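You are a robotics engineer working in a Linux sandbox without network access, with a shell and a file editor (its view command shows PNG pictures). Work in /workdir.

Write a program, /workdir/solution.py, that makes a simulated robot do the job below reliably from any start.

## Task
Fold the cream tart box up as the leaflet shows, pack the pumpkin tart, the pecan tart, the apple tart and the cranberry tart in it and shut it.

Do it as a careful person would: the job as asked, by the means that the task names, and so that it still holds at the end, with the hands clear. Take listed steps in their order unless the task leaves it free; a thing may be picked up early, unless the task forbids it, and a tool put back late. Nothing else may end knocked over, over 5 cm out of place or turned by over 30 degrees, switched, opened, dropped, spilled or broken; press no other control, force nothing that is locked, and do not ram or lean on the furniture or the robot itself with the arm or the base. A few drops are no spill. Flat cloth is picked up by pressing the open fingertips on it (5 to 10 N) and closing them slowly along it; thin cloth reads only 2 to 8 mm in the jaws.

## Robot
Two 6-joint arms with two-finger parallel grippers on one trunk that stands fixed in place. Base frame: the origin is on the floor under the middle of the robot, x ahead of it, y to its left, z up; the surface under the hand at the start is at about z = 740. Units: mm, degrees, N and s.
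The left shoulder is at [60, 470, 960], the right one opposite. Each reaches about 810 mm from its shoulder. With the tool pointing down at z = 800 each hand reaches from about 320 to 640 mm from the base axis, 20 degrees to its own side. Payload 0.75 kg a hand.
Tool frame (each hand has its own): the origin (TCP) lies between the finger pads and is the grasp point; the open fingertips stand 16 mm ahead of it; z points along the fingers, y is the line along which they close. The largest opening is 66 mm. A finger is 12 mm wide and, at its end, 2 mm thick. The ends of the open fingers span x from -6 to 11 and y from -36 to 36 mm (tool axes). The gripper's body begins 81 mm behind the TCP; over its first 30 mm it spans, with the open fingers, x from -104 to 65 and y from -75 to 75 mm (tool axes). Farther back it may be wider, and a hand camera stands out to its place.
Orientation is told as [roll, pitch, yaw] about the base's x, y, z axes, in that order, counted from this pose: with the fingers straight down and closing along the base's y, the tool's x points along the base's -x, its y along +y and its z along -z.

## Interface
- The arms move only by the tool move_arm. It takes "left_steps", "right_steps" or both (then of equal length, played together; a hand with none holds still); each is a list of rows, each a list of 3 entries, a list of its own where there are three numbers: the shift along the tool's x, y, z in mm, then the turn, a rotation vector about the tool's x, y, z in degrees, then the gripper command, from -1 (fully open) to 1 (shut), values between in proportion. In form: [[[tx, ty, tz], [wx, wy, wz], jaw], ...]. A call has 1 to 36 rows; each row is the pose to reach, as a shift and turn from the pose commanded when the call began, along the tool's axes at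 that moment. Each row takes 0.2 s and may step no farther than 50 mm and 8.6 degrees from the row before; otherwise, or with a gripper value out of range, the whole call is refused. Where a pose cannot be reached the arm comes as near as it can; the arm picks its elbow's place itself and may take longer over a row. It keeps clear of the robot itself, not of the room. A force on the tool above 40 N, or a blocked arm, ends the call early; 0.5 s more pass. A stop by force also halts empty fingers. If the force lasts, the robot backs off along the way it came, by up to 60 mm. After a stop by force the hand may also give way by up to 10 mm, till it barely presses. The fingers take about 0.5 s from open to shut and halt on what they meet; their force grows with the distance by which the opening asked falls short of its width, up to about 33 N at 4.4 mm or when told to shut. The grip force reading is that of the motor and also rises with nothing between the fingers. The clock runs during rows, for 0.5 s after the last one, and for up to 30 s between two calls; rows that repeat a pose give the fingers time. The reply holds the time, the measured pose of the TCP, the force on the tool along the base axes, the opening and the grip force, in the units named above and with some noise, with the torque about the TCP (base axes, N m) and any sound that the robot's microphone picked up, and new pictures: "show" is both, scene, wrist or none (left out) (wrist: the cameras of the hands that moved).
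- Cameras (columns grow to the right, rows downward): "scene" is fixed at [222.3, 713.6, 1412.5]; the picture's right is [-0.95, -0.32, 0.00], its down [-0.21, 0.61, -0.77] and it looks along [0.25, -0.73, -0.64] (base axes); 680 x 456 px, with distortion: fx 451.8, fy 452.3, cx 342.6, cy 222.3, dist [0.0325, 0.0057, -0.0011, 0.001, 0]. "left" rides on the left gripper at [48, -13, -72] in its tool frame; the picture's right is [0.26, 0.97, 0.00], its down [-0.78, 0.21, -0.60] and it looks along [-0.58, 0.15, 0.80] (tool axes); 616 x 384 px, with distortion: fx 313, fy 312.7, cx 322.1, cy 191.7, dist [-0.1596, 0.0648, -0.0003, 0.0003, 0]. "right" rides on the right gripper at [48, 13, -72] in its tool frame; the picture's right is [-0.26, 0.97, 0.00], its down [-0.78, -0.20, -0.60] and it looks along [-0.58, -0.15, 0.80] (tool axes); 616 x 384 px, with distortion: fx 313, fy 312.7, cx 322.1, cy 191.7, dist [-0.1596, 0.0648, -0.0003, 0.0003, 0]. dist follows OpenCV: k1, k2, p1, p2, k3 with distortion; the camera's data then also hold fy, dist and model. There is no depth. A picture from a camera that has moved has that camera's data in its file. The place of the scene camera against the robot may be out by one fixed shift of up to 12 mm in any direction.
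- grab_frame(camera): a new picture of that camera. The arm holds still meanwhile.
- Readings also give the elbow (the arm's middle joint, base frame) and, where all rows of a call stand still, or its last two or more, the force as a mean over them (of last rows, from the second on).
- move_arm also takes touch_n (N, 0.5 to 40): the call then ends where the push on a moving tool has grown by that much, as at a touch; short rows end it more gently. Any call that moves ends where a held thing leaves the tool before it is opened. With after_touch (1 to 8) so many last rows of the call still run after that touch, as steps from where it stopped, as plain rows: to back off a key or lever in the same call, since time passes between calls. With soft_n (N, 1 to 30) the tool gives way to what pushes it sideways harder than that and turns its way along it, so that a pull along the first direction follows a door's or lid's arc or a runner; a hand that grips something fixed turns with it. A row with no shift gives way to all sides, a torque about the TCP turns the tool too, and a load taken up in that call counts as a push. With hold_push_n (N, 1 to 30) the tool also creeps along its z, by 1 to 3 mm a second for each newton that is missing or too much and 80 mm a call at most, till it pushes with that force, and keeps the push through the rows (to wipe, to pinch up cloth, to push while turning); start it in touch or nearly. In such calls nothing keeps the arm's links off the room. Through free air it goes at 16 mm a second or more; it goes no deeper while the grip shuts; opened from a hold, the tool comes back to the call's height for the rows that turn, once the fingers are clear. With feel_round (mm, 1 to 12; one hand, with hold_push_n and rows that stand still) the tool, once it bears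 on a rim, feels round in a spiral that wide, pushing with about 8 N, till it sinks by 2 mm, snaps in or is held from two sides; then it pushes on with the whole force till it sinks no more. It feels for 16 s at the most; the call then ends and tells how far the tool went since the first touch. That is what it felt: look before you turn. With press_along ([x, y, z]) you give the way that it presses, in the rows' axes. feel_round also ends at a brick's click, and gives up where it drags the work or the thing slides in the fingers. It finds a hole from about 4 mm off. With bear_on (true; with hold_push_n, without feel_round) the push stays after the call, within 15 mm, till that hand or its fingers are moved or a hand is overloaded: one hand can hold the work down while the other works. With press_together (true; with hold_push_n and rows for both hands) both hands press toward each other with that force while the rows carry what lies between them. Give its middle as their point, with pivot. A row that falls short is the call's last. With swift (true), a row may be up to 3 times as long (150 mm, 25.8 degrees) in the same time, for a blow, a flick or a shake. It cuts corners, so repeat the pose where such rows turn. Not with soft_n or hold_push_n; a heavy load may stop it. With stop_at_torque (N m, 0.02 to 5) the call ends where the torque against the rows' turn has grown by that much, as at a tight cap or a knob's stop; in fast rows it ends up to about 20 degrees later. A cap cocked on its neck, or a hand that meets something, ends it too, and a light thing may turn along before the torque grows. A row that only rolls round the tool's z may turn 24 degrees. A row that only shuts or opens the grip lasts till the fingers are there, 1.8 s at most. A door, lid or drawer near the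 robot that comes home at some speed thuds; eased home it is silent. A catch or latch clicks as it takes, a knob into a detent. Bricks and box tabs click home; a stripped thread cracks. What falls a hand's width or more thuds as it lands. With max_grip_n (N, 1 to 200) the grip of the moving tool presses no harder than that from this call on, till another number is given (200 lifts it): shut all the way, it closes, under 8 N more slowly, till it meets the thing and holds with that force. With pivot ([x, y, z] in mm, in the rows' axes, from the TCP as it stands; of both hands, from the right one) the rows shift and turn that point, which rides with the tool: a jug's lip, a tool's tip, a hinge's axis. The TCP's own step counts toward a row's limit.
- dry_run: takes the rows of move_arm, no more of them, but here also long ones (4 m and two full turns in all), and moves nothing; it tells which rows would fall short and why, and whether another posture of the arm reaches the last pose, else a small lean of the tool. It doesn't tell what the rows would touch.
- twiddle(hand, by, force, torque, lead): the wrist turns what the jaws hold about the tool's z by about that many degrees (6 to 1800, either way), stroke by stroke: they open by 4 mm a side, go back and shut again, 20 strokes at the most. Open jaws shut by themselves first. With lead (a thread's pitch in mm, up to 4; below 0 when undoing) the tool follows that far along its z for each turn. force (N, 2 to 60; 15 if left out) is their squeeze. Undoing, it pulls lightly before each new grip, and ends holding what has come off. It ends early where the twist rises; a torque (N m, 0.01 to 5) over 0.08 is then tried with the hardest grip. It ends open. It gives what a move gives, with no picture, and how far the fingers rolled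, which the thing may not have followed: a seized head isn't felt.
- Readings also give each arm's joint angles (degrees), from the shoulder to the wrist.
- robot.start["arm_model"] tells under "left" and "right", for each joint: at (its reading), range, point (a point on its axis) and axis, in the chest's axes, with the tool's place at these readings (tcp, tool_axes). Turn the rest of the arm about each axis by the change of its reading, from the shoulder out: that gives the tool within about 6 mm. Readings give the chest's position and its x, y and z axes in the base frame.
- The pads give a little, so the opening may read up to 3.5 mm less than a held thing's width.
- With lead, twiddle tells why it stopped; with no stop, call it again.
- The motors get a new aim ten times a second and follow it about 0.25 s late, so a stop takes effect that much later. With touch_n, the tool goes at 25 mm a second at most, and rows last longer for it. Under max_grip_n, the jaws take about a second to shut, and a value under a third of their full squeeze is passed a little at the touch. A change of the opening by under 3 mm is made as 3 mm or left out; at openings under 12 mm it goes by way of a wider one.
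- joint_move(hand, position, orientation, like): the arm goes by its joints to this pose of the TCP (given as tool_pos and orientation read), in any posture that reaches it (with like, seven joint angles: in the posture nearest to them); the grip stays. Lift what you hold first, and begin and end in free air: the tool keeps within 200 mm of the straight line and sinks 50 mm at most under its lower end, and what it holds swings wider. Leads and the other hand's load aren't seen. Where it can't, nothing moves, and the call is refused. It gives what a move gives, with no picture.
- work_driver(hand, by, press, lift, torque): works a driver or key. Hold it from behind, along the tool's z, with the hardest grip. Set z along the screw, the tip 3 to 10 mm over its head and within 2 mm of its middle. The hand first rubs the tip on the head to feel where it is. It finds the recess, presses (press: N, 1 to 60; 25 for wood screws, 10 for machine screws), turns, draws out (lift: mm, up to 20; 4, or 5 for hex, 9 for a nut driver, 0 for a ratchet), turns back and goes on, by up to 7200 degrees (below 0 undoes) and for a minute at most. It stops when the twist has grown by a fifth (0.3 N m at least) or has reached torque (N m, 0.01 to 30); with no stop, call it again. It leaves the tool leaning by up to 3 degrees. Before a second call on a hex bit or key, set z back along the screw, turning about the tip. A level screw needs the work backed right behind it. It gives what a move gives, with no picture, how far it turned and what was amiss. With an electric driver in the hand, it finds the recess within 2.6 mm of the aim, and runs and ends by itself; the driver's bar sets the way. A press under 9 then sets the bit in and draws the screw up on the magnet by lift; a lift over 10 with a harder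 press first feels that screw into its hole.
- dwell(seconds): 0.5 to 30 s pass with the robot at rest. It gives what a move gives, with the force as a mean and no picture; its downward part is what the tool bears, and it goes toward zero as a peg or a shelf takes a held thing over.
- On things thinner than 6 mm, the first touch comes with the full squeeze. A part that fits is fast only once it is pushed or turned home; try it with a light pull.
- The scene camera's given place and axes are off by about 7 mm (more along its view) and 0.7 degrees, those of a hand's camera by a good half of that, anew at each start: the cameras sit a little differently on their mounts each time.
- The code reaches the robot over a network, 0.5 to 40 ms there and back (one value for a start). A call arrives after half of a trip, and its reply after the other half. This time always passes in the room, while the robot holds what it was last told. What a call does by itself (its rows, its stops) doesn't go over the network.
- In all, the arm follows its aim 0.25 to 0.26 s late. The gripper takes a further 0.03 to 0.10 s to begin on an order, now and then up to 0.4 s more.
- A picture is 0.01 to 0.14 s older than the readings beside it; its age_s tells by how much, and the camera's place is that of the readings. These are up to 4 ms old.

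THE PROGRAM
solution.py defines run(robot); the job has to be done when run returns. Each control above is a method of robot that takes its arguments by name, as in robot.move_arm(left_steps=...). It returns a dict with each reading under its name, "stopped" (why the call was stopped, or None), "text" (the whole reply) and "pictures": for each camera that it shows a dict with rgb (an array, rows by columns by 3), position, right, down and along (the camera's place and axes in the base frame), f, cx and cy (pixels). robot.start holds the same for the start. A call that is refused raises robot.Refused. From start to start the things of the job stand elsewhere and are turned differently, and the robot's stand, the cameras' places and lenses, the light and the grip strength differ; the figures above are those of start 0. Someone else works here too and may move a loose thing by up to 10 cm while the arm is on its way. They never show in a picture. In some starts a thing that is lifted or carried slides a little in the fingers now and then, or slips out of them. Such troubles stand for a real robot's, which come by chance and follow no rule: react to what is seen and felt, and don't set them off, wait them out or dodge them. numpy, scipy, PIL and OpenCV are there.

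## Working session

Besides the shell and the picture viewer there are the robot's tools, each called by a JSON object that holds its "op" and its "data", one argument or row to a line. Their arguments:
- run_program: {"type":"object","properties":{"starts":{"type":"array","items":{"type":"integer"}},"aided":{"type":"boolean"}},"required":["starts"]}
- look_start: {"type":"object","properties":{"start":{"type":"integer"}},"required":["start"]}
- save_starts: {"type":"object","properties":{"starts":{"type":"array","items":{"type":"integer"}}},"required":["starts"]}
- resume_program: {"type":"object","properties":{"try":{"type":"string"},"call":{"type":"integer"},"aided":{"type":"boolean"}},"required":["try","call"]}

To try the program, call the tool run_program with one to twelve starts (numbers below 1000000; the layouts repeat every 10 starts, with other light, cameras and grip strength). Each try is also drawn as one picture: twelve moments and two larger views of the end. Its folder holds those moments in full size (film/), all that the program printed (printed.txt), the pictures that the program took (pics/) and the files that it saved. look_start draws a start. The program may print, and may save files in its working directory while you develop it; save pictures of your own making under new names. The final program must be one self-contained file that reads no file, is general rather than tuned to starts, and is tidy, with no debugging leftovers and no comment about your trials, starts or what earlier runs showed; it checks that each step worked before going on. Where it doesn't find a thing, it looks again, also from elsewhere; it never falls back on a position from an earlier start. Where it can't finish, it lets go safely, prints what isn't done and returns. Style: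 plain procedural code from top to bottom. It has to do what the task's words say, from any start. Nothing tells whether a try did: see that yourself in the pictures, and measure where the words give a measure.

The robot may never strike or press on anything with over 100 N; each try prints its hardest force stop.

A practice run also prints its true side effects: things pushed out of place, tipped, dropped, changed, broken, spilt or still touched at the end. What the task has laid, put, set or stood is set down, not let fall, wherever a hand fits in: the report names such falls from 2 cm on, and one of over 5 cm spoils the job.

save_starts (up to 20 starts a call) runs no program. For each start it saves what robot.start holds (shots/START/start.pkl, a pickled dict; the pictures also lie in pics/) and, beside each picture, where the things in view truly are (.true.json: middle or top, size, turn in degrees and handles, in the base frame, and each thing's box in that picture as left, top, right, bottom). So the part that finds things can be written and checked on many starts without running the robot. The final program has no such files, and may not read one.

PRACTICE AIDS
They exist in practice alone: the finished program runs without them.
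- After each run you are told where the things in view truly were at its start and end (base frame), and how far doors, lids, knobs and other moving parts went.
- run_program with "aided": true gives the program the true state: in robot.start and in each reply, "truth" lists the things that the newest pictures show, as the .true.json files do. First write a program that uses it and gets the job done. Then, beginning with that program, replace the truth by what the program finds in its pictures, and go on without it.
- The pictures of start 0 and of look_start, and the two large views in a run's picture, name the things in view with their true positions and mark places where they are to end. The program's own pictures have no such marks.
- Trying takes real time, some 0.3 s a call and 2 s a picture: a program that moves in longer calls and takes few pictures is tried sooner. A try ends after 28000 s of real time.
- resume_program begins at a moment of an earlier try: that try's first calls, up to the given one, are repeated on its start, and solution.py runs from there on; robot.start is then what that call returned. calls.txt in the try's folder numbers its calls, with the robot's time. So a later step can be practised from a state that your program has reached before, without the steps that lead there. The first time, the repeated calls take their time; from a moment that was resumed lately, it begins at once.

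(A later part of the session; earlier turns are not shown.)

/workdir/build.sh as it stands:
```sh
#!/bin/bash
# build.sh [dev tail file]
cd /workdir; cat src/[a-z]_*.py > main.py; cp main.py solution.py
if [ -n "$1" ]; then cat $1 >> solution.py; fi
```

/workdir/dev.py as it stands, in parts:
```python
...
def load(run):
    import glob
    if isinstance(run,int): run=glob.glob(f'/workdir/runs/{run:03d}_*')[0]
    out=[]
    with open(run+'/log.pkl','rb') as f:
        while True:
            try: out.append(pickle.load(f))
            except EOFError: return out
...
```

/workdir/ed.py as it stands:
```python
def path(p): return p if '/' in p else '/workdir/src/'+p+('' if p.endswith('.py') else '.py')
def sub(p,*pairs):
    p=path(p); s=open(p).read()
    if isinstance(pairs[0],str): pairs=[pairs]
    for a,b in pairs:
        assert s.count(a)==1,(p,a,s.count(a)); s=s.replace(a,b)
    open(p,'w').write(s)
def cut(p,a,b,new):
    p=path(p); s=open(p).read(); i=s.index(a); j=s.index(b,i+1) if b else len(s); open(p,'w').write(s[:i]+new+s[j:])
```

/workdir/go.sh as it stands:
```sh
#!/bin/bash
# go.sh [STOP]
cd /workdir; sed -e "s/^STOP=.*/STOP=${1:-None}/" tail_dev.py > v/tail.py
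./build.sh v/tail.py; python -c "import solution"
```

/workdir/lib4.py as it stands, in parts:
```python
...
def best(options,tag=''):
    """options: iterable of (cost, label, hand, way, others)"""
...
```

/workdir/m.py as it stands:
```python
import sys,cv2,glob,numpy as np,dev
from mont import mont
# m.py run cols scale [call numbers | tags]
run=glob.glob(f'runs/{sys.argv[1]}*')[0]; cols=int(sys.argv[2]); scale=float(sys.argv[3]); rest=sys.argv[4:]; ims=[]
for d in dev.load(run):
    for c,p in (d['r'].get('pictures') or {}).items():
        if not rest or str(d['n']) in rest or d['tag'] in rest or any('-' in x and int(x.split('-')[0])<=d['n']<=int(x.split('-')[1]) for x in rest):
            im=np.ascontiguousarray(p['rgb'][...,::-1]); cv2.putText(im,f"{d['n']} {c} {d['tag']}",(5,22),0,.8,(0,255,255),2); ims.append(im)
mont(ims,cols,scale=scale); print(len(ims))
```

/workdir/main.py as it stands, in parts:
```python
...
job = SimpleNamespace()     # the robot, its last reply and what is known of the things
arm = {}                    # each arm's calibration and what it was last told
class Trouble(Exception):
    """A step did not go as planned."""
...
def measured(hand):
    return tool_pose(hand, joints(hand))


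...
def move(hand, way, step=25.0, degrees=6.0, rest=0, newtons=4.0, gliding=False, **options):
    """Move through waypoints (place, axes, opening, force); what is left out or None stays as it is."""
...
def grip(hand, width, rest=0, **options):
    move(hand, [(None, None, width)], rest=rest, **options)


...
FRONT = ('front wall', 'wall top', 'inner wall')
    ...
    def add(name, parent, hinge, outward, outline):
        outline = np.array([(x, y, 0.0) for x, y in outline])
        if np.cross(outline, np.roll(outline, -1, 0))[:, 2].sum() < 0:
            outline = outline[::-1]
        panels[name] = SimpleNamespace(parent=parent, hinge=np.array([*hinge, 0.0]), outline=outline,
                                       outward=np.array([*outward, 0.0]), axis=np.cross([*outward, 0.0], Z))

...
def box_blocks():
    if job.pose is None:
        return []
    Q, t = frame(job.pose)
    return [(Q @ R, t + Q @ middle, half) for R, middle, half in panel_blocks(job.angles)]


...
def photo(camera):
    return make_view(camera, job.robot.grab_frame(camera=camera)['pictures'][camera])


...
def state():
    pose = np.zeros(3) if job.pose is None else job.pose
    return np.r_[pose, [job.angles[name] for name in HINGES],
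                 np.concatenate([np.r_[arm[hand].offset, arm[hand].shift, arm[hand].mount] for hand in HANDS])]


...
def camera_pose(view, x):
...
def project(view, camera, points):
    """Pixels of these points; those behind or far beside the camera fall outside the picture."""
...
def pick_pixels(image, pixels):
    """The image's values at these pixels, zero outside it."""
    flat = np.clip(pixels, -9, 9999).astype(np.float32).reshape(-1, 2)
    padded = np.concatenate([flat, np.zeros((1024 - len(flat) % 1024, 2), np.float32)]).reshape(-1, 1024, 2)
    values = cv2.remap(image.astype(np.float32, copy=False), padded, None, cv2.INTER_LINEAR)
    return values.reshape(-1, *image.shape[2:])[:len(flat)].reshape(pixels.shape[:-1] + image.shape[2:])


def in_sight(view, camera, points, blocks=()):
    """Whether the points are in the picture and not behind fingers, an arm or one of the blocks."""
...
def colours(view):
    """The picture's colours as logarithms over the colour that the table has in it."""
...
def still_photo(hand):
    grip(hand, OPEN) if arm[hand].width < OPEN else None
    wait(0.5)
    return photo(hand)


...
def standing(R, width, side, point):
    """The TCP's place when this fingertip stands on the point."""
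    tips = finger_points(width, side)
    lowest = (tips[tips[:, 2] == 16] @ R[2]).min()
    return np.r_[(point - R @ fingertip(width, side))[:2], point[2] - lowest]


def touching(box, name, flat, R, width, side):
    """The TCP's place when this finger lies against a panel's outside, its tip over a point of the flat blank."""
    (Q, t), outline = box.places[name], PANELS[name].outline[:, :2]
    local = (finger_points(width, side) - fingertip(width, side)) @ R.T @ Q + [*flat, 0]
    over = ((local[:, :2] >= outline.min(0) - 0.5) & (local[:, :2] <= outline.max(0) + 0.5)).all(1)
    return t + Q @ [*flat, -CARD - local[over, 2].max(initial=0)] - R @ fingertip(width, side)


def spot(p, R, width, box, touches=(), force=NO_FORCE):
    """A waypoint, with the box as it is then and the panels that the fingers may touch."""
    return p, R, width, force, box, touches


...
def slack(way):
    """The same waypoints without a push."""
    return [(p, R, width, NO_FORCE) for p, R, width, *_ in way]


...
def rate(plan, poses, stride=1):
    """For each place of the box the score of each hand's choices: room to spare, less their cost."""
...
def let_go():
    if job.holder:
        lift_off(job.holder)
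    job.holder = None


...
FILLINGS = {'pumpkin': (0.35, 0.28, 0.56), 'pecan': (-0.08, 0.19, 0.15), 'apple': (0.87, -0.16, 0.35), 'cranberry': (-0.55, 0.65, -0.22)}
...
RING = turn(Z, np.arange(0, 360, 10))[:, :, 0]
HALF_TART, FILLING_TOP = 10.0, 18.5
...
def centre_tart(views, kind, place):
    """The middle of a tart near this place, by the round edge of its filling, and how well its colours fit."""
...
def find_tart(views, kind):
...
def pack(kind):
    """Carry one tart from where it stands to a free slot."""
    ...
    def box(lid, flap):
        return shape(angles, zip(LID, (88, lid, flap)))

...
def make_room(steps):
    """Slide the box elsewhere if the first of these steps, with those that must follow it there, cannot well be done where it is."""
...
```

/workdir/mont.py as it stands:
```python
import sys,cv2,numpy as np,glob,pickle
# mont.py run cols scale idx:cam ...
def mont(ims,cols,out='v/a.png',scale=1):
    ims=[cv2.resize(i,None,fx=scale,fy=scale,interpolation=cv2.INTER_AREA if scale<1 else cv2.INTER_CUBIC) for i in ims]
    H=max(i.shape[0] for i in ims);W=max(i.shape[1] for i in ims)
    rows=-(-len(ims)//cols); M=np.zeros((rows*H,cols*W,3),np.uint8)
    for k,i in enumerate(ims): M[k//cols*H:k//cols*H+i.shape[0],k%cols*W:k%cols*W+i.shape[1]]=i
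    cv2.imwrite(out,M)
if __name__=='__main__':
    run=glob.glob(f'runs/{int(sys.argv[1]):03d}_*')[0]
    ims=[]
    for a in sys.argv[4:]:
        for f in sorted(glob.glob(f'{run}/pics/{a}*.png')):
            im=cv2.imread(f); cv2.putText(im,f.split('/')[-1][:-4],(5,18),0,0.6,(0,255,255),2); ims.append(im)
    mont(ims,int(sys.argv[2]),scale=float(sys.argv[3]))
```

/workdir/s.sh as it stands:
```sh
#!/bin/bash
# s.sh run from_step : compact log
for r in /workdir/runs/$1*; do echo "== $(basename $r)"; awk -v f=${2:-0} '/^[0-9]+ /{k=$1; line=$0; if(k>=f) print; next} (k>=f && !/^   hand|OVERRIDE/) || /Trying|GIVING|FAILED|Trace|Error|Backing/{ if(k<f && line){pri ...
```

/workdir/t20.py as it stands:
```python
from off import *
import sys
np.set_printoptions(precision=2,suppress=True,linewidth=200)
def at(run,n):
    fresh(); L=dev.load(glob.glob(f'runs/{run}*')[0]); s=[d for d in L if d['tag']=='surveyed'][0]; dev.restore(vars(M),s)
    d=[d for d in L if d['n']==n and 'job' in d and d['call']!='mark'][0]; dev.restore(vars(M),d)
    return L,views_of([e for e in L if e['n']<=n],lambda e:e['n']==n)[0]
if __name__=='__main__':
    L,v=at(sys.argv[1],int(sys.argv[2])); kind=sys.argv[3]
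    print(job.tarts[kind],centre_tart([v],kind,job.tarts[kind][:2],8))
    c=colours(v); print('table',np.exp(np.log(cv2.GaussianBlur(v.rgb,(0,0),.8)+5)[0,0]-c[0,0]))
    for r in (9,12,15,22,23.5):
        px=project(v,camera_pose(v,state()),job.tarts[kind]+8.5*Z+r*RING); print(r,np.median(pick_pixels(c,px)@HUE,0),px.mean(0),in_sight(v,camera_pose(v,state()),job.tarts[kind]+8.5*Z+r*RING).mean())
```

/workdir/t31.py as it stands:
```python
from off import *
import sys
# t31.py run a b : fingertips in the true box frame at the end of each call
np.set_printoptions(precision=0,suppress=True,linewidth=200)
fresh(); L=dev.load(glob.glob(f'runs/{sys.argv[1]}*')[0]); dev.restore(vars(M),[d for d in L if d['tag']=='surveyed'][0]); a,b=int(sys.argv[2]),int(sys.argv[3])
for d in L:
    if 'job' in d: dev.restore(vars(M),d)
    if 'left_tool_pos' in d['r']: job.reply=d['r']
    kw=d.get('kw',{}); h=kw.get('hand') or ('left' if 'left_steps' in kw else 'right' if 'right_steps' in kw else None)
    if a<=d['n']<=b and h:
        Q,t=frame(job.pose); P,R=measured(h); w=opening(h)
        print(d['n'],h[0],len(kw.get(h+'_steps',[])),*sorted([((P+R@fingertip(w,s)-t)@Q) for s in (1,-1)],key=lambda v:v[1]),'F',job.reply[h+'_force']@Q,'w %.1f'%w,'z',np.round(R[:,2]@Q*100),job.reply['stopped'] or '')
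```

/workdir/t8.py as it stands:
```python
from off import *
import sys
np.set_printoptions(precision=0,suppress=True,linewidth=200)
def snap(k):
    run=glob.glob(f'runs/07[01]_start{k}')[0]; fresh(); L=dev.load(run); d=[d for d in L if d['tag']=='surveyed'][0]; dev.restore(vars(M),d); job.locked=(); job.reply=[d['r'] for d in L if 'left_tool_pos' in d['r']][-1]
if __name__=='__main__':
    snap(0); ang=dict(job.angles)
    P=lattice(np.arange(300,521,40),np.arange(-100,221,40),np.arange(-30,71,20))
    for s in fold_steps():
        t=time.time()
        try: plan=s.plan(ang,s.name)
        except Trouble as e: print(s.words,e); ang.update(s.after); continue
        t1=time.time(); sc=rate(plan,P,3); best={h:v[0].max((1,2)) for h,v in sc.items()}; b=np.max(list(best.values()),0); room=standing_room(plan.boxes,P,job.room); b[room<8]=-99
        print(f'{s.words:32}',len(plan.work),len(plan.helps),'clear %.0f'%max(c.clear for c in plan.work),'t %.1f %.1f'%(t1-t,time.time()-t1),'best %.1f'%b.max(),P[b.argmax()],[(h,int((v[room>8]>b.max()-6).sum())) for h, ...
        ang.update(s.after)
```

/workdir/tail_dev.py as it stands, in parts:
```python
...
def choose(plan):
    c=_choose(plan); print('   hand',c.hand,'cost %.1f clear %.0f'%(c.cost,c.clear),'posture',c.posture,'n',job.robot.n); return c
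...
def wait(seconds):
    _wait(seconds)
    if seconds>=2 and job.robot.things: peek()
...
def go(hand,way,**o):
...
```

```bash
cd /workdir && for s in 21 24 25 26 27; do ./s.sh 084_start$s 16 170 | grep -v "^calls"; done
```

```text
== 084_start21
16 pack the pumpkin tart n 745 t 1202
Trying to pack the pumpkin tart: the pumpkin tart is not where it was.
   look 2 [376.8 -28.6 -17.6] err [0.7 0.9 0.3] LF 65/62 n 763
   tarts pumpkin [ 109.8 -191.9] err [-3.5 -0.7  0. ] pecan [ 132.5 -277.4] err [-2.7 -3.1  0. ] apple [ 205.1 -173.1] err [-3.  -5.6  0. ] cranberry [ 226.2 -256.6] err 
Trying to pack the pumpkin tart: the pumpkin tart is not where it was.
   look 2 [376.7 -28.4 -17.7] err [0.7 1.2 0.2]  n 786
   tarts pumpkin [ 110.5 -191.6] err [-3.2 -0.4  0. ] pecan [ 133.3 -277.3] err [-2.6 -3.1  0. ] apple [ 205.7 -172.6] err [-2.8 -5.3  0. ] cranberry [ 226.6 -256.2] err 
Trying to pack the pumpkin tart: the pumpkin tart is not where it was.
   look 2 [377.1 -28.3 -17.7] err [1.  1.2 0.2] LF 67/62! n 809
   tarts pumpkin [ 109.9 -192.1] err [-3.5 -0.7  0. ] pecan [ 133.  -277.5] err [-2.4 -3.1  0. ] apple [ 205.3 -172.8] err [-2.8 -5.3  0. ] cranberry [ 226.4 -256.4] err 
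GIVING UP too many tries
== 084_start24
16 pack the pumpkin tart n 672 t 1088
   carry [380.1 -26.2 -18.7] [ 460. -100.   30.] n 672
   look 2 [ 460.7 -100.2   30.1] err [2.6 1.  0.6]  n 691
   look 2 [ 460.8 -100.3   30.4] err [2.7 0.9 1. ]  n 712
   tarts pumpkin [ 26.7 -29.3] err [-2.3  0.   0. ] n 718
17 pack the pecan tart n 718 t 1170
   look 2 [ 460.4 -100.4   30.1] err [2.3 0.8 0.6]  n 738
   tarts pecan [-29.4 -25.6] err [-2.2  0.7  0. ] n 745
18 pack the apple tart n 745 t 1213
Trying to pack the apple tart: the apple tart is not where it was.
   look 2 [ 460.7 -100.3   30.1] err [2.6 0.9 0.6]  n 761
   tarts pumpkin [ 26.9 -29.4] err [-2.3 -0.2  0. ] pecan [-29.6 -26.7] err [-1.6 -0.2  0. ] apple [ -93.7 -150.6] err [-1.9 -0.6  0. ] cranberry [-119. -233.] err [-1.6 
Trying to pack the apple tart: the apple tart is not where it was.
   look 2 [460.6 -99.8  30. ] err [2.5 1.4 0.6]  n 791
   tarts pumpkin [ 26.9 -29.6] err [-2.3  0.   0. ] pecan [-29.6 -27. ] err [-1.6  0.   0. ] apple [ -93.8 -151.1] err [-1.9 -0.6  0. ] cranberry [-119.  -233.5] err [-1.
Trying to pack the apple tart: the apple tart is not where it was.
   look 2 [ 460.6 -100.6   30.1] err [2.6 0.6 0.7]  n 819
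   tarts pumpkin [ 27.3 -28.7] err [-2.3  0.2  0. ] pecan [-29.5 -26.1] err [-1.8  0.   0. ] apple [ -93.6 -150. ] err [-1.9 -0.3  0. ] cranberry [-119.1 -232.6] err [-1.
GIVING UP too many tries
== 084_start25
16 pack the pumpkin tart n 879 t 1424
   carry [386.7  18.9  23.2] [360.  25.   6.] n 879
   look 4 [359.1  24.5   5.6] err [-0.4  0.8 -0.1]  n 906
Trying to pack the pumpkin tart: the pumpkin tart is not where it was.
   look 2 [360.1  23.5   5.5] err [ 0.6 -0.2 -0.2]  n 922
   tarts pumpkin [ 143.3 -124.9] err [4.7 4.  0. ] pecan [ 199.8 -188. ] err [4.  4.6 0. ] apple [213.1 -60.5] err [3.  3.8 0. ] cranberry [ 271.1 -123.3] err [3.8 4.7 0.
Trying to pack the pumpkin tart: the pumpkin tart is not where it was.
   look 4 [359.6  24.6   5.7] err [0.1 0.8 0. ]  n 952
   tarts pumpkin [ 143.9 -126.3] err [5.3 4.  0. ] pecan [ 200.  -189.7] err [4.3 4.6 0. ] apple [214.  -61.7] err [3.7 4.2 0. ] cranberry [ 271.4 -125.2] err [4.  4.7 0.
Trying to pack the pumpkin tart: the pumpkin tart is not where it was.
   look 3 [359.3  24.5   5.5] err [-0.2  0.8 -0.1] LF 66/62! n 984
   tarts pumpkin [ 144.2 -125.9] err [5. 4. 0.] pecan [ 200.7 -189.1] err [4.3 4.6 0. ] apple [214.3 -61. ] err [3.5 4.4 0. ] cranberry [ 272.  -124.6] err [4.  4.7 0. ] 
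GIVING UP too many tries
== 084_start26
16 pack the pumpkin tart n 809 t 1288
Trying to pack the pumpkin tart: the pumpkin tart is not where it was.
   look 2 [382.4  -1.1  18.6] err [-0.9  0.2 -0.2]  n 826
   tarts pumpkin [  97.  -172.4] err [ 3.3 -0.6  0. ] pecan [ 143.9 -243.5] err [ 2.5 -1.   0. ] apple [ 176.5 -118.7] err [ 2.5 -0.3  0. ] cranberry [ 224.6 -190.4] err 
Trying to pack the pumpkin tart: the pumpkin tart is not where it was.
   look 4 [382.5  -1.1  18.6] err [-0.9  0.2 -0.2]  n 855
   tarts pumpkin [  97.1 -172.5] err [ 3.5 -0.6  0. ] pecan [ 143.8 -243.3] err [ 2.5 -0.8  0. ] apple [ 176.4 -118.8] err [ 2.5 -0.3  0. ] cranberry [ 224.4 -190.6] err 
Trying to pack the pumpkin tart: the pumpkin tart is not where it was.
   look 2 [382.5  -1.6  18.7] err [-0.9 -0.3 -0.1]  n 878
   tarts pumpkin [  97.3 -172.2] err [ 3.8 -0.6  0. ] pecan [ 143.8 -243.3] err [ 2.7 -1.   0. ] apple [ 176.5 -118.1] err [2.5 0.1 0. ] cranberry [ 224.6 -190.4] err [ 3
GIVING UP too many tries
== 084_start27
16 pack the pumpkin tart n 666 t 1088
   carry [438.2 -10.7   5.2] [380. -50. -18.] n 666
   look 3 [382.1 -49.3 -18. ] err [-0.7  1.8 -0.1] LF 69/67 n 689
   look 4 [381.4 -49.6 -18.2] err [-1.4  1.5 -0.3]  n 718
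   tarts pumpkin [ 29.9 -28. ] err [ 1.1 -2.5  0. ] n 725
17 pack the pecan tart n 725 t 1184
   look 2 [381.7 -49.6 -18.1] err [-1.1  1.5 -0.2]  n 745
   tarts pecan [-30.8 -27.9] err [ 1.8 -2.5  0. ] n 752
18 pack the apple tart n 752 t 1225
   look 4 [382.1 -49.3 -18.1] err [-0.7  1.8 -0.2]  n 780
   tarts apple [30.7 30.4] err [ 1.7 -4.   0. ] n 787
19 pack the cranberry tart n 787 t 1276
   look 2 [382.  -49.9 -18. ] err [-0.8  1.2 -0.1] LF 71/67! n 808
   tarts cranberry [-31.9  34.1] err [ 3.2 -2.5  0. ] n 814
20 shut the lid n 814 t 1316
      hold [ 3.3 -1.4  0.7] L 25 LF 67 n 828
Trying to shut the lid: the lid jams.
   look 4 [384.8 -48.2 -16.9] err [0.  0.9 0. ] BW 41/39 L 12/14 LF 65/67 n 859
      hold [ 3.2 -1.8  0.3] BW 86 L 22 n 873
Trying to shut the lid: the lid jams.
   look 2 [387.6 -47.  -15.2] err [ 0.8  1.1 -0.3]  n 896
      hold [-0.2 -1.   0.4] L 22 n 908
Trying to shut the lid: the lid jams.
   look 4 [388.9 -46.  -15.2] err [-1.   1.1 -0.3]  n 938
GIVING UP too many tries
```

```bash
cd /workdir && cat > t34.py <<'E'
from t20 import *
ims=[]
for run in sorted(glob.glob('runs/084_*')+glob.glob('runs/077_*')):
    L=dev.load(run); seen=set()
    for d in L:
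        if d['tag'] in ('s16','s17','s18','s19') and d['call']=='grab_frame' and d['tag'] not in seen:
            if any(e['call']=='grab_frame' and e['n']==d['n'] for e in L) :
                _,v=at(run[5:],d['n']); kind=list(FILLINGS)[int(d['tag'][1:])-16]
                if np.linalg.norm(arm[v.camera].p-job.tarts[kind])>60: continue
                seen.add(d['tag']); m,fit=find_tart([v],kind); m2,fit2=centre_tart([v],kind,job.tarts[kind][:2]); cam=camera_pose(v,state())
                print(run[-2:],d['n'],kind,m-job.tarts[kind],round(fit,2),'local',m2-job.tarts[kind],round(fit2,2),'sight %.2f'%in_sight(v,cam,job.tarts[kind]+8.5*Z+24*RING,box_blocks()).mean())
                im=np.ascontiguousarray(v.rgb[...,::-1]).astype(np.uint8)
                for p in project(v,cam,job.tarts[kind]+8.5*Z+24*RING): cv2.circle(im,tuple(p.astype(int)),2,(0,255,0),-1)
                cv2.putText(im,f'{run[-2:]} {kind} {fit:.2f}',(5,22),0,.8,(0,255,255),2); ims.append(im)
mont(ims,4,scale=.7)
E
python t34.py
```

```text
21 750 pumpkin [ 6.05 -9.15  0.  ] 0.28 local [ 6.   -9.15  0.  ] 0.28 sight 1.00
24 695 pumpkin [-0.25 -0.7   0.  ] 0.35 local [-0.25 -0.7   0.  ] 0.35 sight 1.00
24 722 pecan [-3.9  -3.55  0.  ] 0.48 local [-4.   -3.55  0.  ] 0.48 sight 1.00
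24 749 apple [-44.55  10.2    0.  ] 0.2 local [0.7 0.  0. ] 0.16 sight 1.00
25 910 pumpkin [32.35 51.55  0.  ] 0.0 local [0.   0.25 0.  ] 0.08 sight 1.00
26 814 pumpkin [43.75 44.8   0.  ] 0.0 local [ 1.75 -0.25  0.  ] 0.1 sight 1.00
27 694 pumpkin [-0.85 -0.6   0.  ] 0.53 local [-0.85 -0.6   0.  ] 0.53 sight 1.00
27 729 pecan [-0.7   1.05  0.  ] 0.33 local [-0.6   1.05  0.  ] 0.32 sight 1.00
27 756 apple [2.9 0.  0. ] 0.17 local [ 2.95 -0.25  0.  ] 0.17 sight 1.00
27 791 cranberry [0. 0. 0.] 0.33 local [0. 0. 0.] 0.33 sight 1.00
```

View /workdir/v/a.png

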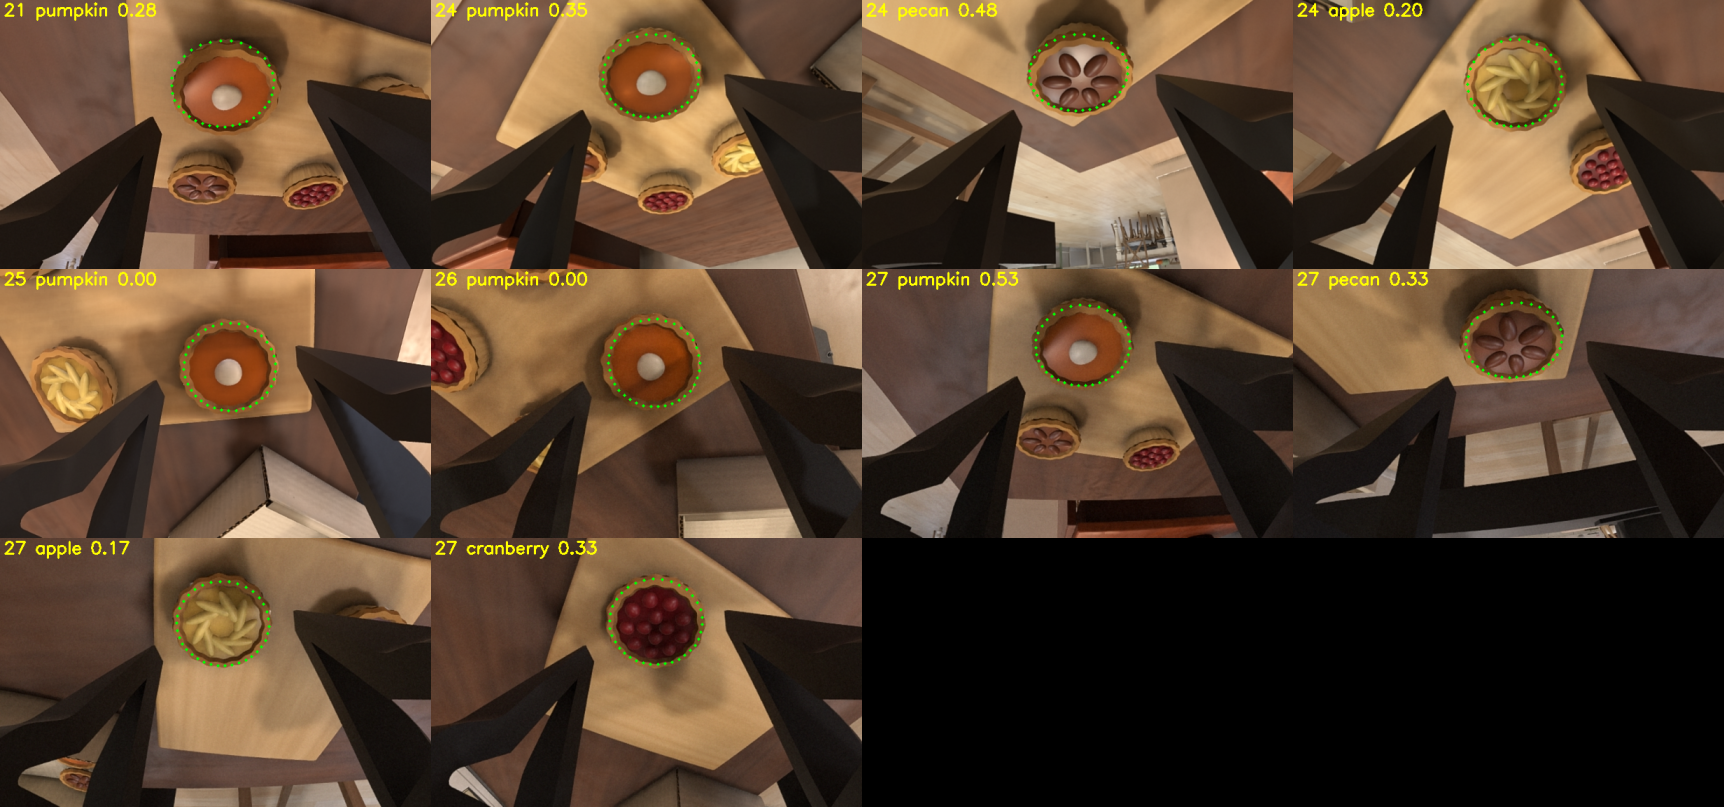

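```bash
cd /workdir && cat > t35.py <<'E'
from t20 import *
def rim(view,middle,lo,hi):
    points=middle+(FILLING_TOP-HALF_TART)*Z+np.arange(lo,hi+.1,.7)[:,None,None]*RING
    c=pick_pixels(colours(view),project(view,camera_pose(view,state()),points))
    return np.abs(c[2:]-c[:-2]).max((0,2))
for run in sorted(glob.glob('runs/084_*')):
    L=dev.load(run); seen=set()
    for d in L:
        if d['tag'] in ('s16','s17','s18','s19') and d['call']=='grab_frame' and d['tag'] not in seen:
            _,v=at(run[5:],d['n']); kind=list(FILLINGS)[int(d['tag'][1:])-16]; m=job.tarts[kind]
            if np.linalg.norm(arm[v.camera].p-m)>60: continue
            seen.add(d['tag']); f=lambda r:[np.percentile(rim(v,m+r*u,17,27),12) for u in RING[::3]]
            print(run[-2:],kind[:4],'0: %.2f'%f(0)[0],*[f'{r}: {min(f(r)):.2f}-{max(f(r)):.2f}' for r in (3,6,9,12,20,35,60)],sep='  ')
E
python t35.py
```

```text
21  pump  0: 0.39  3: 0.28-0.43  6: 0.10-0.41  9: 0.04-0.37  12: 0.03-0.21  20: 0.02-0.07  35: 0.00-0.05  60: 0.00-0.16
24  pump  0: 0.36  3: 0.19-0.48  6: 0.17-0.40  9: 0.07-0.21  12: 0.03-0.14  20: 0.02-0.07  35: 0.00-0.03  60: 0.00-0.03
24  peca  0: 0.62  3: 0.39-0.63  6: 0.27-0.57  9: 0.12-0.38  12: 0.02-0.31  20: 0.01-0.31  35: 0.00-0.05  60: 0.00-0.03
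24  appl  0: 0.45  3: 0.36-0.44  6: 0.32-0.44  9: 0.23-0.35  12: 0.02-0.15  20: 0.01-0.15  35: 0.00-0.11  60: 0.00-0.05
25  pump  0: 0.48  3: 0.48-0.53  6: 0.19-0.34  9: 0.06-0.20  12: 0.05-0.12  20: 0.03-0.06  35: 0.00-0.07  60: 0.00-0.05
26  pump  0: 0.46  3: 0.40-0.52  6: 0.15-0.45  9: 0.08-0.25  12: 0.05-0.26  20: 0.05-0.12  35: 0.00-0.07  60: 0.00-0.07
27  pump  0: 0.51  3: 0.34-0.55  6: 0.26-0.48  9: 0.07-0.30  12: 0.04-0.17  20: 0.03-0.10  35: 0.00-0.06  60: 0.00-0.09
27  peca  0: 0.54  3: 0.45-0.52  6: 0.24-0.46  9: 0.17-0.43  12: 0.05-0.35  20: 0.03-0.27  35: 0.00-0.04  60: 0.00-0.05
27  appl  0: 0.39  3: 0.26-0.52  6: 0.25-0.51  9: 0.05-0.38  12: 0.03-0.25  20: 0.03-0.15  35: 0.00-0.05  60: 0.00-0.13
27  cran  0: 0.71  3: 0.69-0.79  6: 0.21-0.59  9: 0.11-0.34  12: 0.04-0.21  20: 0.04-0.07  35: 0.00-0.07  60: 0.00-0.05
```

```bash
cd /workdir && python t31.py 084_start27 820 845 | cut -c1-150; python t31.py 084_start27 872 882 | cut -c1-150; python m.py 084_start27 3 0.9 818-820 828 873 850-856
```

```text
821 l 1 [ -1. 296. 104.] [ -1. 296. 104.] F [-3. -1.  1.] w 0.0 z [ -0. -92. -40.] 
822 r 1 [  -1. -116.  100.] [  -1. -116.  100.] F [ 1.  1. -2.] w 0.0 z [-21.  69. -69.] 
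823 r 5 [  -4. -101.   39.] [  -4. -101.   39.] F [-2. -2.  2.] w 0.0 z [-20.  69. -69.] 
824 r 3 [ -4. -86.  39.] [ -4. -86.  39.] F [-1. -2.  2.] w 0.0 z [-20.  69. -69.] 
825 l 4 [ -1. 248.  77.] [ -1. 248.  77.] F [1. 0. 1.] w 0.0 z [ -1. -91. -41.] 
826 l 19 [ -4.  47. 177.] [ -4.  47. 177.] F [-4.  1.  1.] w 0.0 z [ -1. -91. -41.] 
829 l 18 [  1. 125.  52.] [  1. 125.  52.] F [-3.  1.  2.] w 0.0 z [  1. -92. -40.] 
830 l 3 [ -1. 105.  54.] [ -1. 105.  54.] F [-2.  2.  0.] w 0.0 z [ -0. -91. -40.] 
831 l 3 [-1. 88. 47.] [-1. 88. 47.] F [-3.  2.  1.] w 0.0 z [  0. -91. -41.] 
832 l 2 [-1. 83. 44.] [-1. 83. 44.] F [-5.  5.  2.] w 0.0 z [  0. -91. -41.] 
833 l 5 [ 8. 68. 97.] [ 8. 94. 40.] F [ 1.  7. -2.] w 63.1 z [  2. -91. -41.] 
834 l 36 [ -1. 264.  86.] [ -1. 264.  86.] F [-1. -1. -2.] w 0.0 z [ -0. -92. -40.] 
835 l 4 [  0. 296. 104.] [  0. 296. 104.] F [-0. -0. -2.] w 0.0 z [  0. -91. -40.] 
836 r 1 [  1. -86.  36.] [  1. -86.  36.] F [-1. -1.  0.] w 0.0 z [-20.  69. -70.] 
837 r 1 [  2. -84.  47.] [  2. -84.  47.] F [ 3.  2. -2.] w 0.0 z [-20.  69. -69.] 
838 r 3 [   5. -104.  120.] [   5. -104.  120.] F [-1.  0. -3.] w 0.0 z [-21.  69. -69.] 
839 l 1 [  1. 296. 106.] [  1. 296. 106.] F [ 0. -0. -2.] w 0.0 z [  0. -91. -40.] 
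840 l 1 [  2. 296. 111.] [  2. 296. 111.] F [ 3.  2. -4.] w 0.0 z [  1. -91. -41.] 
841 r 0 [ 174. -241.  256.] [ 174. -241.  256.] F [ 0. -0. -3.] w 0.0 z [ 66.  30. -69.] 
842 r 0 [  49. -290.  264.] [  49. -290.  264.] F [-0.  1. -2.] w 0.0 z [ 21.  26. -94.] 
843 l 0 [147. 277. 349.] [147. 277. 349.] F [ 6.  0. -1.] w 0.0 z [ 91. -40. -14.] 
844 l 0 [-98. 241. 238.] [-98. 241. 238.] F [ 4. -1.  0.] w 0.0 z [ 23. -11. -97.] 
845 l 1 [-128.  230.  232.] [-67. 252. 244.] F [-0.  0.  1.] w 65.8 z [ 23. -11. -97.] 
874 l 18 [  0. 123.  52.] [  0. 123.  52.] F [-3.  1.  2.] w 0.0 z [  0. -91. -41.] 
875 l 3 [ -2. 104.  54.] [ -2. 104.  54.] F [-3.  2.  2.] w 0.0 z [ -0. -91. -41.] 
876 l 3 [-2. 89. 46.] [-2. 89. 46.] F [-4.  3.  1.] w 0.0 z [  0. -91. -41.] 
877 l 2 [-0. 83. 45.] [-0. 83. 45.] F [-4.  3.  2.] w 0.0 z [  0. -91. -41.] 
878 l 5 [ 8. 66. 99.] [ 8. 92. 41.] F [-0.  5. -2.] w 64.0 z [  3. -91. -41.] 
879 l 34 [  0. 251. 168.] [  0. 251. 168.] F [ 0.  0. -2.] w 0.0 z [ -0. -92. -40.] 
880 r 1 [  1. -86.  37.] [  1. -86.  37.] F [ 0. -1.  0.] w 0.0 z [-20.  69. -70.] 
881 r 1 [  2. -84.  46.] [  2. -84.  46.] F [ 2.  1. -3.] w 0.0 z [-20.  69. -69.] 
882 r 3 [   5. -102.  120.] [   5. -102.  120.] F [-0. -0. -3.] w 0.0 z [-21.  70. -69.] 
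5
```

View /workdir/v/a.png

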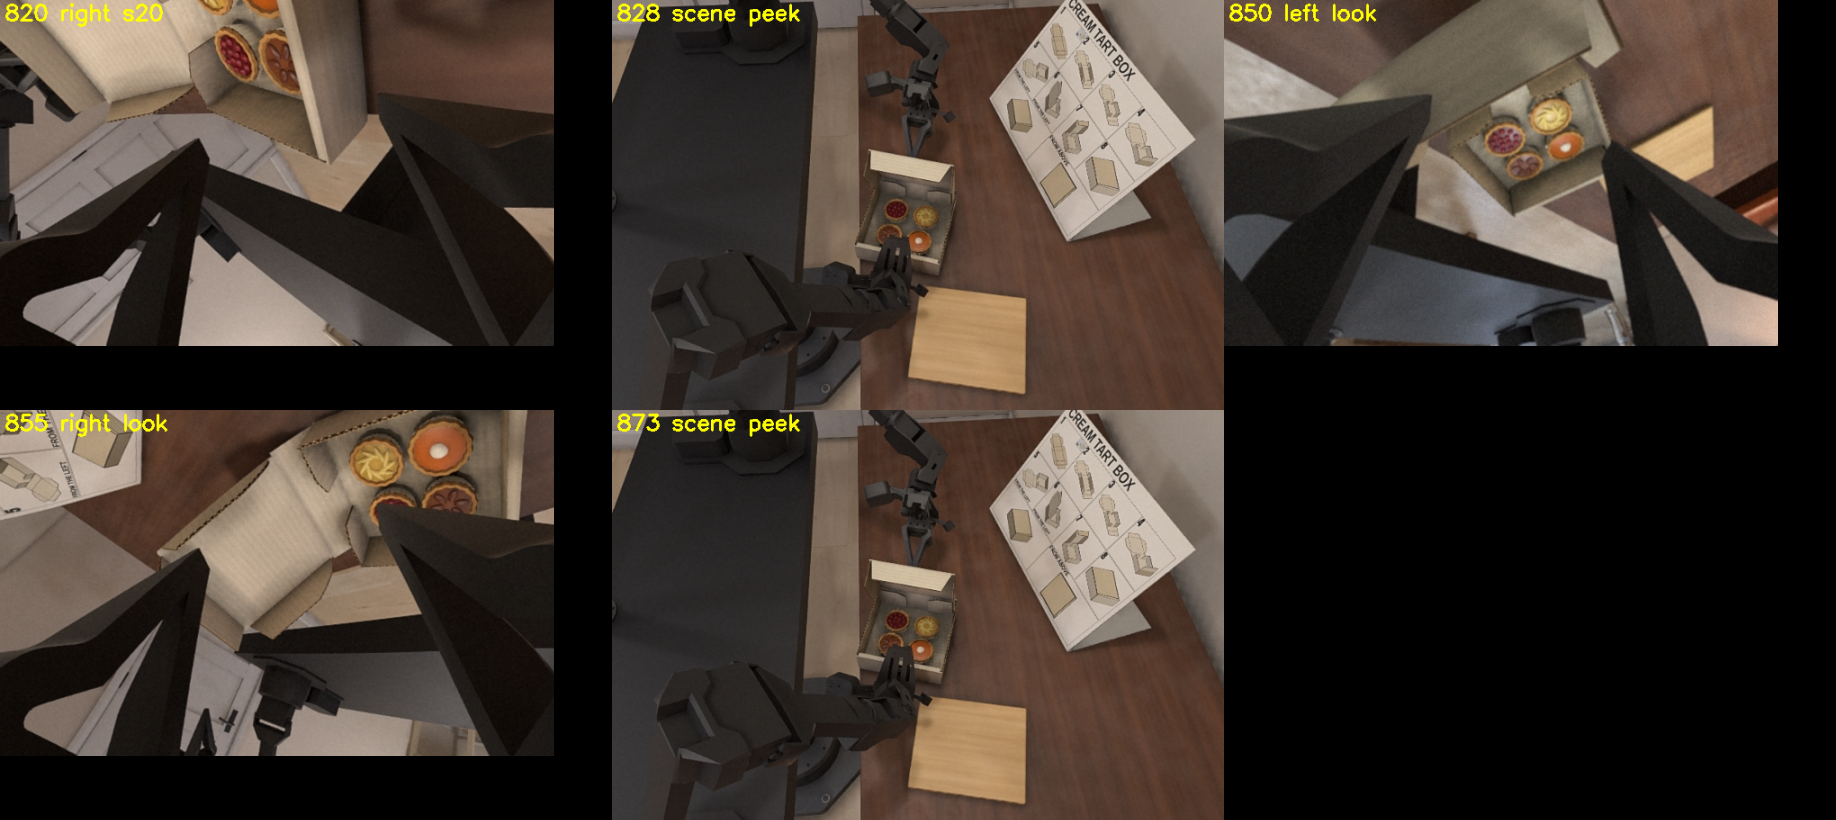

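```bash
cd /workdir && cat > v/e1.py <<'E'
from ed import sub,cut
sub('g_pack','''def view_from_above(''','''def rim_shows(view, middle):
    """Whether a tart's rim runs all round this place; from close by, the hand's shadow spoils the colours."""
    points = middle + (FILLING_TOP - HALF_TART) * Z + np.arange(17, 27.1, 0.7)[:, None, None] * RING
    across = pick_pixels(colours(view), project(view, camera_pose(view, state()), points))
    return np.percentile(np.abs(across[2:] - across[:-2]).max((0, 2)), 12) > 0.2


def view_from_above(''')
cut('g_pack','''    middle, fit = find_tart([still_photo(hand)], kind)''','''    grip(hand, 0, rest=1, max_grip_n=4)''','''    if not rim_shows(still_photo(hand), job.tarts[kind]) and np.abs(job.doubted - job.tarts[kind]).max() > 3:
        job.doubted = job.tarts[kind]
        raise Trouble(f'the {kind} tart is not where it was')
    go(hand, plan.take[1:], step=8, rest=1)
''')
sub('h_shut','''((33, 4, 0), (45, 4, 2), (55, 3, 3), (62, 2, 3), (68, 1, 3))''','''((33, 8, 0), (45, 8, 2), (53, 6, 3), (59, 2, 4), (68, 1, 4))''')
sub('h_shut','''The fingers back the front wall; then''','''The fingers press the front wall to the table; then''')
cut('h_shut','''    wall = touching(box(62, flap)''','''    # the lid's and the flap's''','''    wall, half_shut = standing(R, 0, 0, np.array([0, -77.5, 54.5])), box(59, flap)
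    way = [spot(wall + by, R, 0, half_shut, FRONT, -press * Z)
           for by, press in (([0, -30, 50], 0), (12 * Z, 0), (0, 28), ([0, -6, 10], 0), ([0, -40, 20], 0), ([0, -40, 55], 0))]
''')
sub('h_shut','''((slice(0, 3), slice(0, -1, 2)), (slice(2, None), slice(-2, None)))''','''((slice(0, 3), slice(0, -1, 2)), (slice(2, None), slice(-3, None)))''')
cut('h_shut','''    go(near, front[:2], step=20)''','''    move(near, [(None, None, None, -10 * Z)], rest=2)''','''    go(near, front[:2], step=20)
    go(near, slack(front[2:3]) + front[2:3], step=5, newtons=7)
    go(far, rear[:2], step=20)
    go(far, rear[2:5], step=14)
    wait(2)
    go(far, rear[5:8], step=14)
    for k in range(8, len(rear) - 2):
        go(far, [rear[k]], step=6, degrees=3, newtons=2)
        if np.linalg.norm((measured(far)[0] - arm[far].p) / [22, 22, 10]) > 1:
            go(far, slack(rear[k - 1:5:-1] + rear[2::-1]), step=10)
            raise Trouble('the lid jams')
    go(near, slack(front[2:4]), step=6, newtons=7)
    go(near, front[4:6], step=15)
    go(far, rear[-2:-1], step=6, degrees=3)
    for point in front[6:-1]:
        go(near, [point], step=5, degrees=3)
''')
sub('e_plan','''    for hand, (score, posture, help_posture) in rate(plan, job.pose[None]).items():
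''','''    for hand, (score, posture, help_posture) in rate(plan, job.pose[None]).items():
        for R in (R for by, R in job.tried if by == hand):
            score = score - [[4 * np.allclose(c.way[1][1], R, atol=0.05)] for c in plan.work]
''')
sub('e_plan','''suit the box's present place best."""''','''suit the box's present place best; ways that failed count less."""''')
sub('f_steps','job.attempt % 3','len(job.tried) % 3')
cut('j_steps','''    step, job.doubted = steps[0]''','''            let_go()''','''    step, job.doubted, job.tried = steps[0], np.zeros(3), []
    for _ in range(6):
        if step.done():
            return
        finished = False
        try:
            if not step.follows:
                make_room(steps)
            if step.act is pack:
                pack(step.name)
            else:
                chosen = choose(step.plan(job.angles, step.name, step.top))
                step.act(chosen)
                job.tried.append((chosen.hand, chosen.way[1][1]))
''')
E
python v/e1.py && sed -i "s/^TRACE=.*/TRACE=('s20',)/; s/^TRIES=.*/TRIES=4/; s/^OVERRIDE=.*/OVERRIDE=False/" tail_dev.py && ./go.sh && cat t30.py
```

```text
from t8 import *
for k in (0,5,6,8):
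    snap(k); steps=list_steps(); job.tarts={}
    s=steps[20]; p=s.nominal(); sc=s.scores(); print(k,len(p.work),len(p.helps),[round(c.clear) for c in p.helps],'best',sc.max(),PLACES[sc.argmax()],(sc>sc.max()-6).sum())
ang=steps[20].before
for along in (0,12,24):
  for flip in FLIPS:
    w=shut_from_behind(ang,along,flip); print(along,flip,[round(clearance(option(0,[q]))) for q in w])
for P,R,w,f,box,_ in shut_from_behind(ang,0,1): print('   ',[(P+R@fingertip(w,s))[1:] for s in (1,-1)],round(w),f[1:])
```

```bash
cd /workdir && cat > v/e1.py <<'E'
from ed import sub,cut
sub('j_steps','''                step.act(chosen)
                job.tried.append((chosen.hand, chosen.way[1][1]))
''','''                job.tried.append((chosen.hand, chosen.way[1][1]))
                step.act(chosen)
''')
sub('f_steps','''((12, 4), (15, 7), (9, 4))[len(job.tried) % 3]''','''((9, 4), (12, 4), (15, 7))[len(job.tried) % 3]''')
sub('h_shut','[0, -40, 55]','[0, -40, 75]')
E
python v/e1.py && ./go.sh && python t30.py; cat t16.py
```

```text
0 28 12 [11, 11, 9, 8, 8, 9, 5, 4, 4, 5, 0, 0] best 14.47831678390503 [ 380. -100.   -6.] 243
5 28 12 [11, 11, 9, 8, 8, 9, 5, 4, 4, 5, 0, 0] best 14.47831678390503 [360.  25.  -6.] 48
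6 28 12 [11, 11, 9, 8, 8, 9, 5, 4, 4, 5, 0, 0] best 14.47831678390503 [380.   0.  -6.] 74
8 28 12 [11, 11, 9, 8, 8, 9, 5, 4, 4, 5, 0, 0] best 14.47831678390503 [400.  50.   6.] 27
0 1 [18, 18, 18, 18, 18, 18, 18, 18, 18, 12, 11, 18, 18, 18, 18, 18, 18]
0 -1 [18, 18, 18, 18, 18, 18, 18, 18, 18, 12, 11, 18, 18, 18, 18, 18, 18]
12 1 [18, 18, 18, 18, 18, 18, 18, 15, 18, 9, 8, 18, 18, 18, 18, 18, 18]
12 -1 [18, 18, 18, 18, 18, 18, 18, 16, 18, 10, 9, 18, 18, 18, 18, 18, 18]
24 1 [18, 14, 18, 18, 18, 18, 18, 8, 15, 5, 4, 18, 18, 18, 18, 18, 18]
24 -1 [18, 16, 18, 18, 18, 18, 18, 10, 15, 6, 5, 18, 18, 18, 18, 18, 18]
    [array([305.,  82.]), array([305.,  82.])] 0 [0. 0.]
    [array([255.,  59.]), array([255.,  59.])] 0 [0. 0.]
    [array([217., 121.]), array([217., 121.])] 0 [0. 0.]
    [array([115., 177.]), array([115., 177.])] 0 [0. 0.]
    [array([ 48., 176.]), array([ 48., 176.])] 0 [-1. -0.]
    [array([113., 178.]), array([113., 178.])] 0 [0. 0.]
    [array([152., 161.]), array([152., 161.])] 0 [0. 0.]
    [array([121.,  52.]), array([121.,  52.])] 0 [0. 0.]
    [array([105.,  55.]), array([105.,  55.])] 0 [-2. -0.]
    [array([90., 46.]), array([90., 46.])] 0 [-3. -0.]
    [array([84., 45.]), array([84., 45.])] 0 [-4. -0.]
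    [array([83., 37.]), array([57., 95.])] 64 [-8. -0.]
    [array([83., 37.]), array([49., 89.])] 62 [-8. -2.]
    [array([83., 37.]), array([44., 84.])] 61 [-6. -3.]
    [array([83., 37.]), array([41., 80.])] 60 [-2. -4.]
    [array([83., 37.]), array([38., 73.])] 58 [-1. -4.]
    [array([111.,  72.]), array([ 66., 109.])] 58 [0. 0.]
from t8 import *
snap(0); steps=list_steps()
for k in map(int,sys.argv[1:]):
    s=steps[k]; t=time.time(); p=s.nominal(); sc=s.scores(); print(s.words,len(p.work),len(p.helps),'clear',max(c.clear for c in p.work),'best',sc.max(),PLACES[sc.argmax()],'n within 6:',(sc>sc.max()-6).sum(),'t %.1f'%(time.time()-t))
    c=min(p.work,key=lambda c:c.cost)
    if k in (9,10):
        for P,R,w,f,box,_ in c.way: print('   ',[(P+R@fingertip(w,s))[1:] for s in (1,-1)],round(w),f[1:])
```

```bash
cd /workdir && cat go.sh && wc -l solution.py src/*.py && tail -5 solution.py
```

```text
#!/bin/bash
# go.sh [STOP]
cd /workdir; sed -e "s/^STOP=.*/STOP=${1:-None}/" tail_dev.py > v/tail.py
./build.sh v/tail.py; python -c "import solution"
  2352 solution.py
   404 src/a_arm.py
    74 src/b_box.py
   263 src/c_see.py
   391 src/d_find.py
   245 src/e_plan.py
   288 src/f_steps.py
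   230 src/g_pack.py
    98 src/h_shut.py
   118 src/i_place.py
   110 src/j_steps.py
    34 src/z_run.py
  4607 total
            carry_out(steps); steps.pop(0)
    except (Trouble,robot.Refused) as e: print('GIVING UP',e); retreat()
    else: print('DONE clicks',job.clicks)
    for h in HANDS: park(h)
run=dev.guarded(trial,globals())
```

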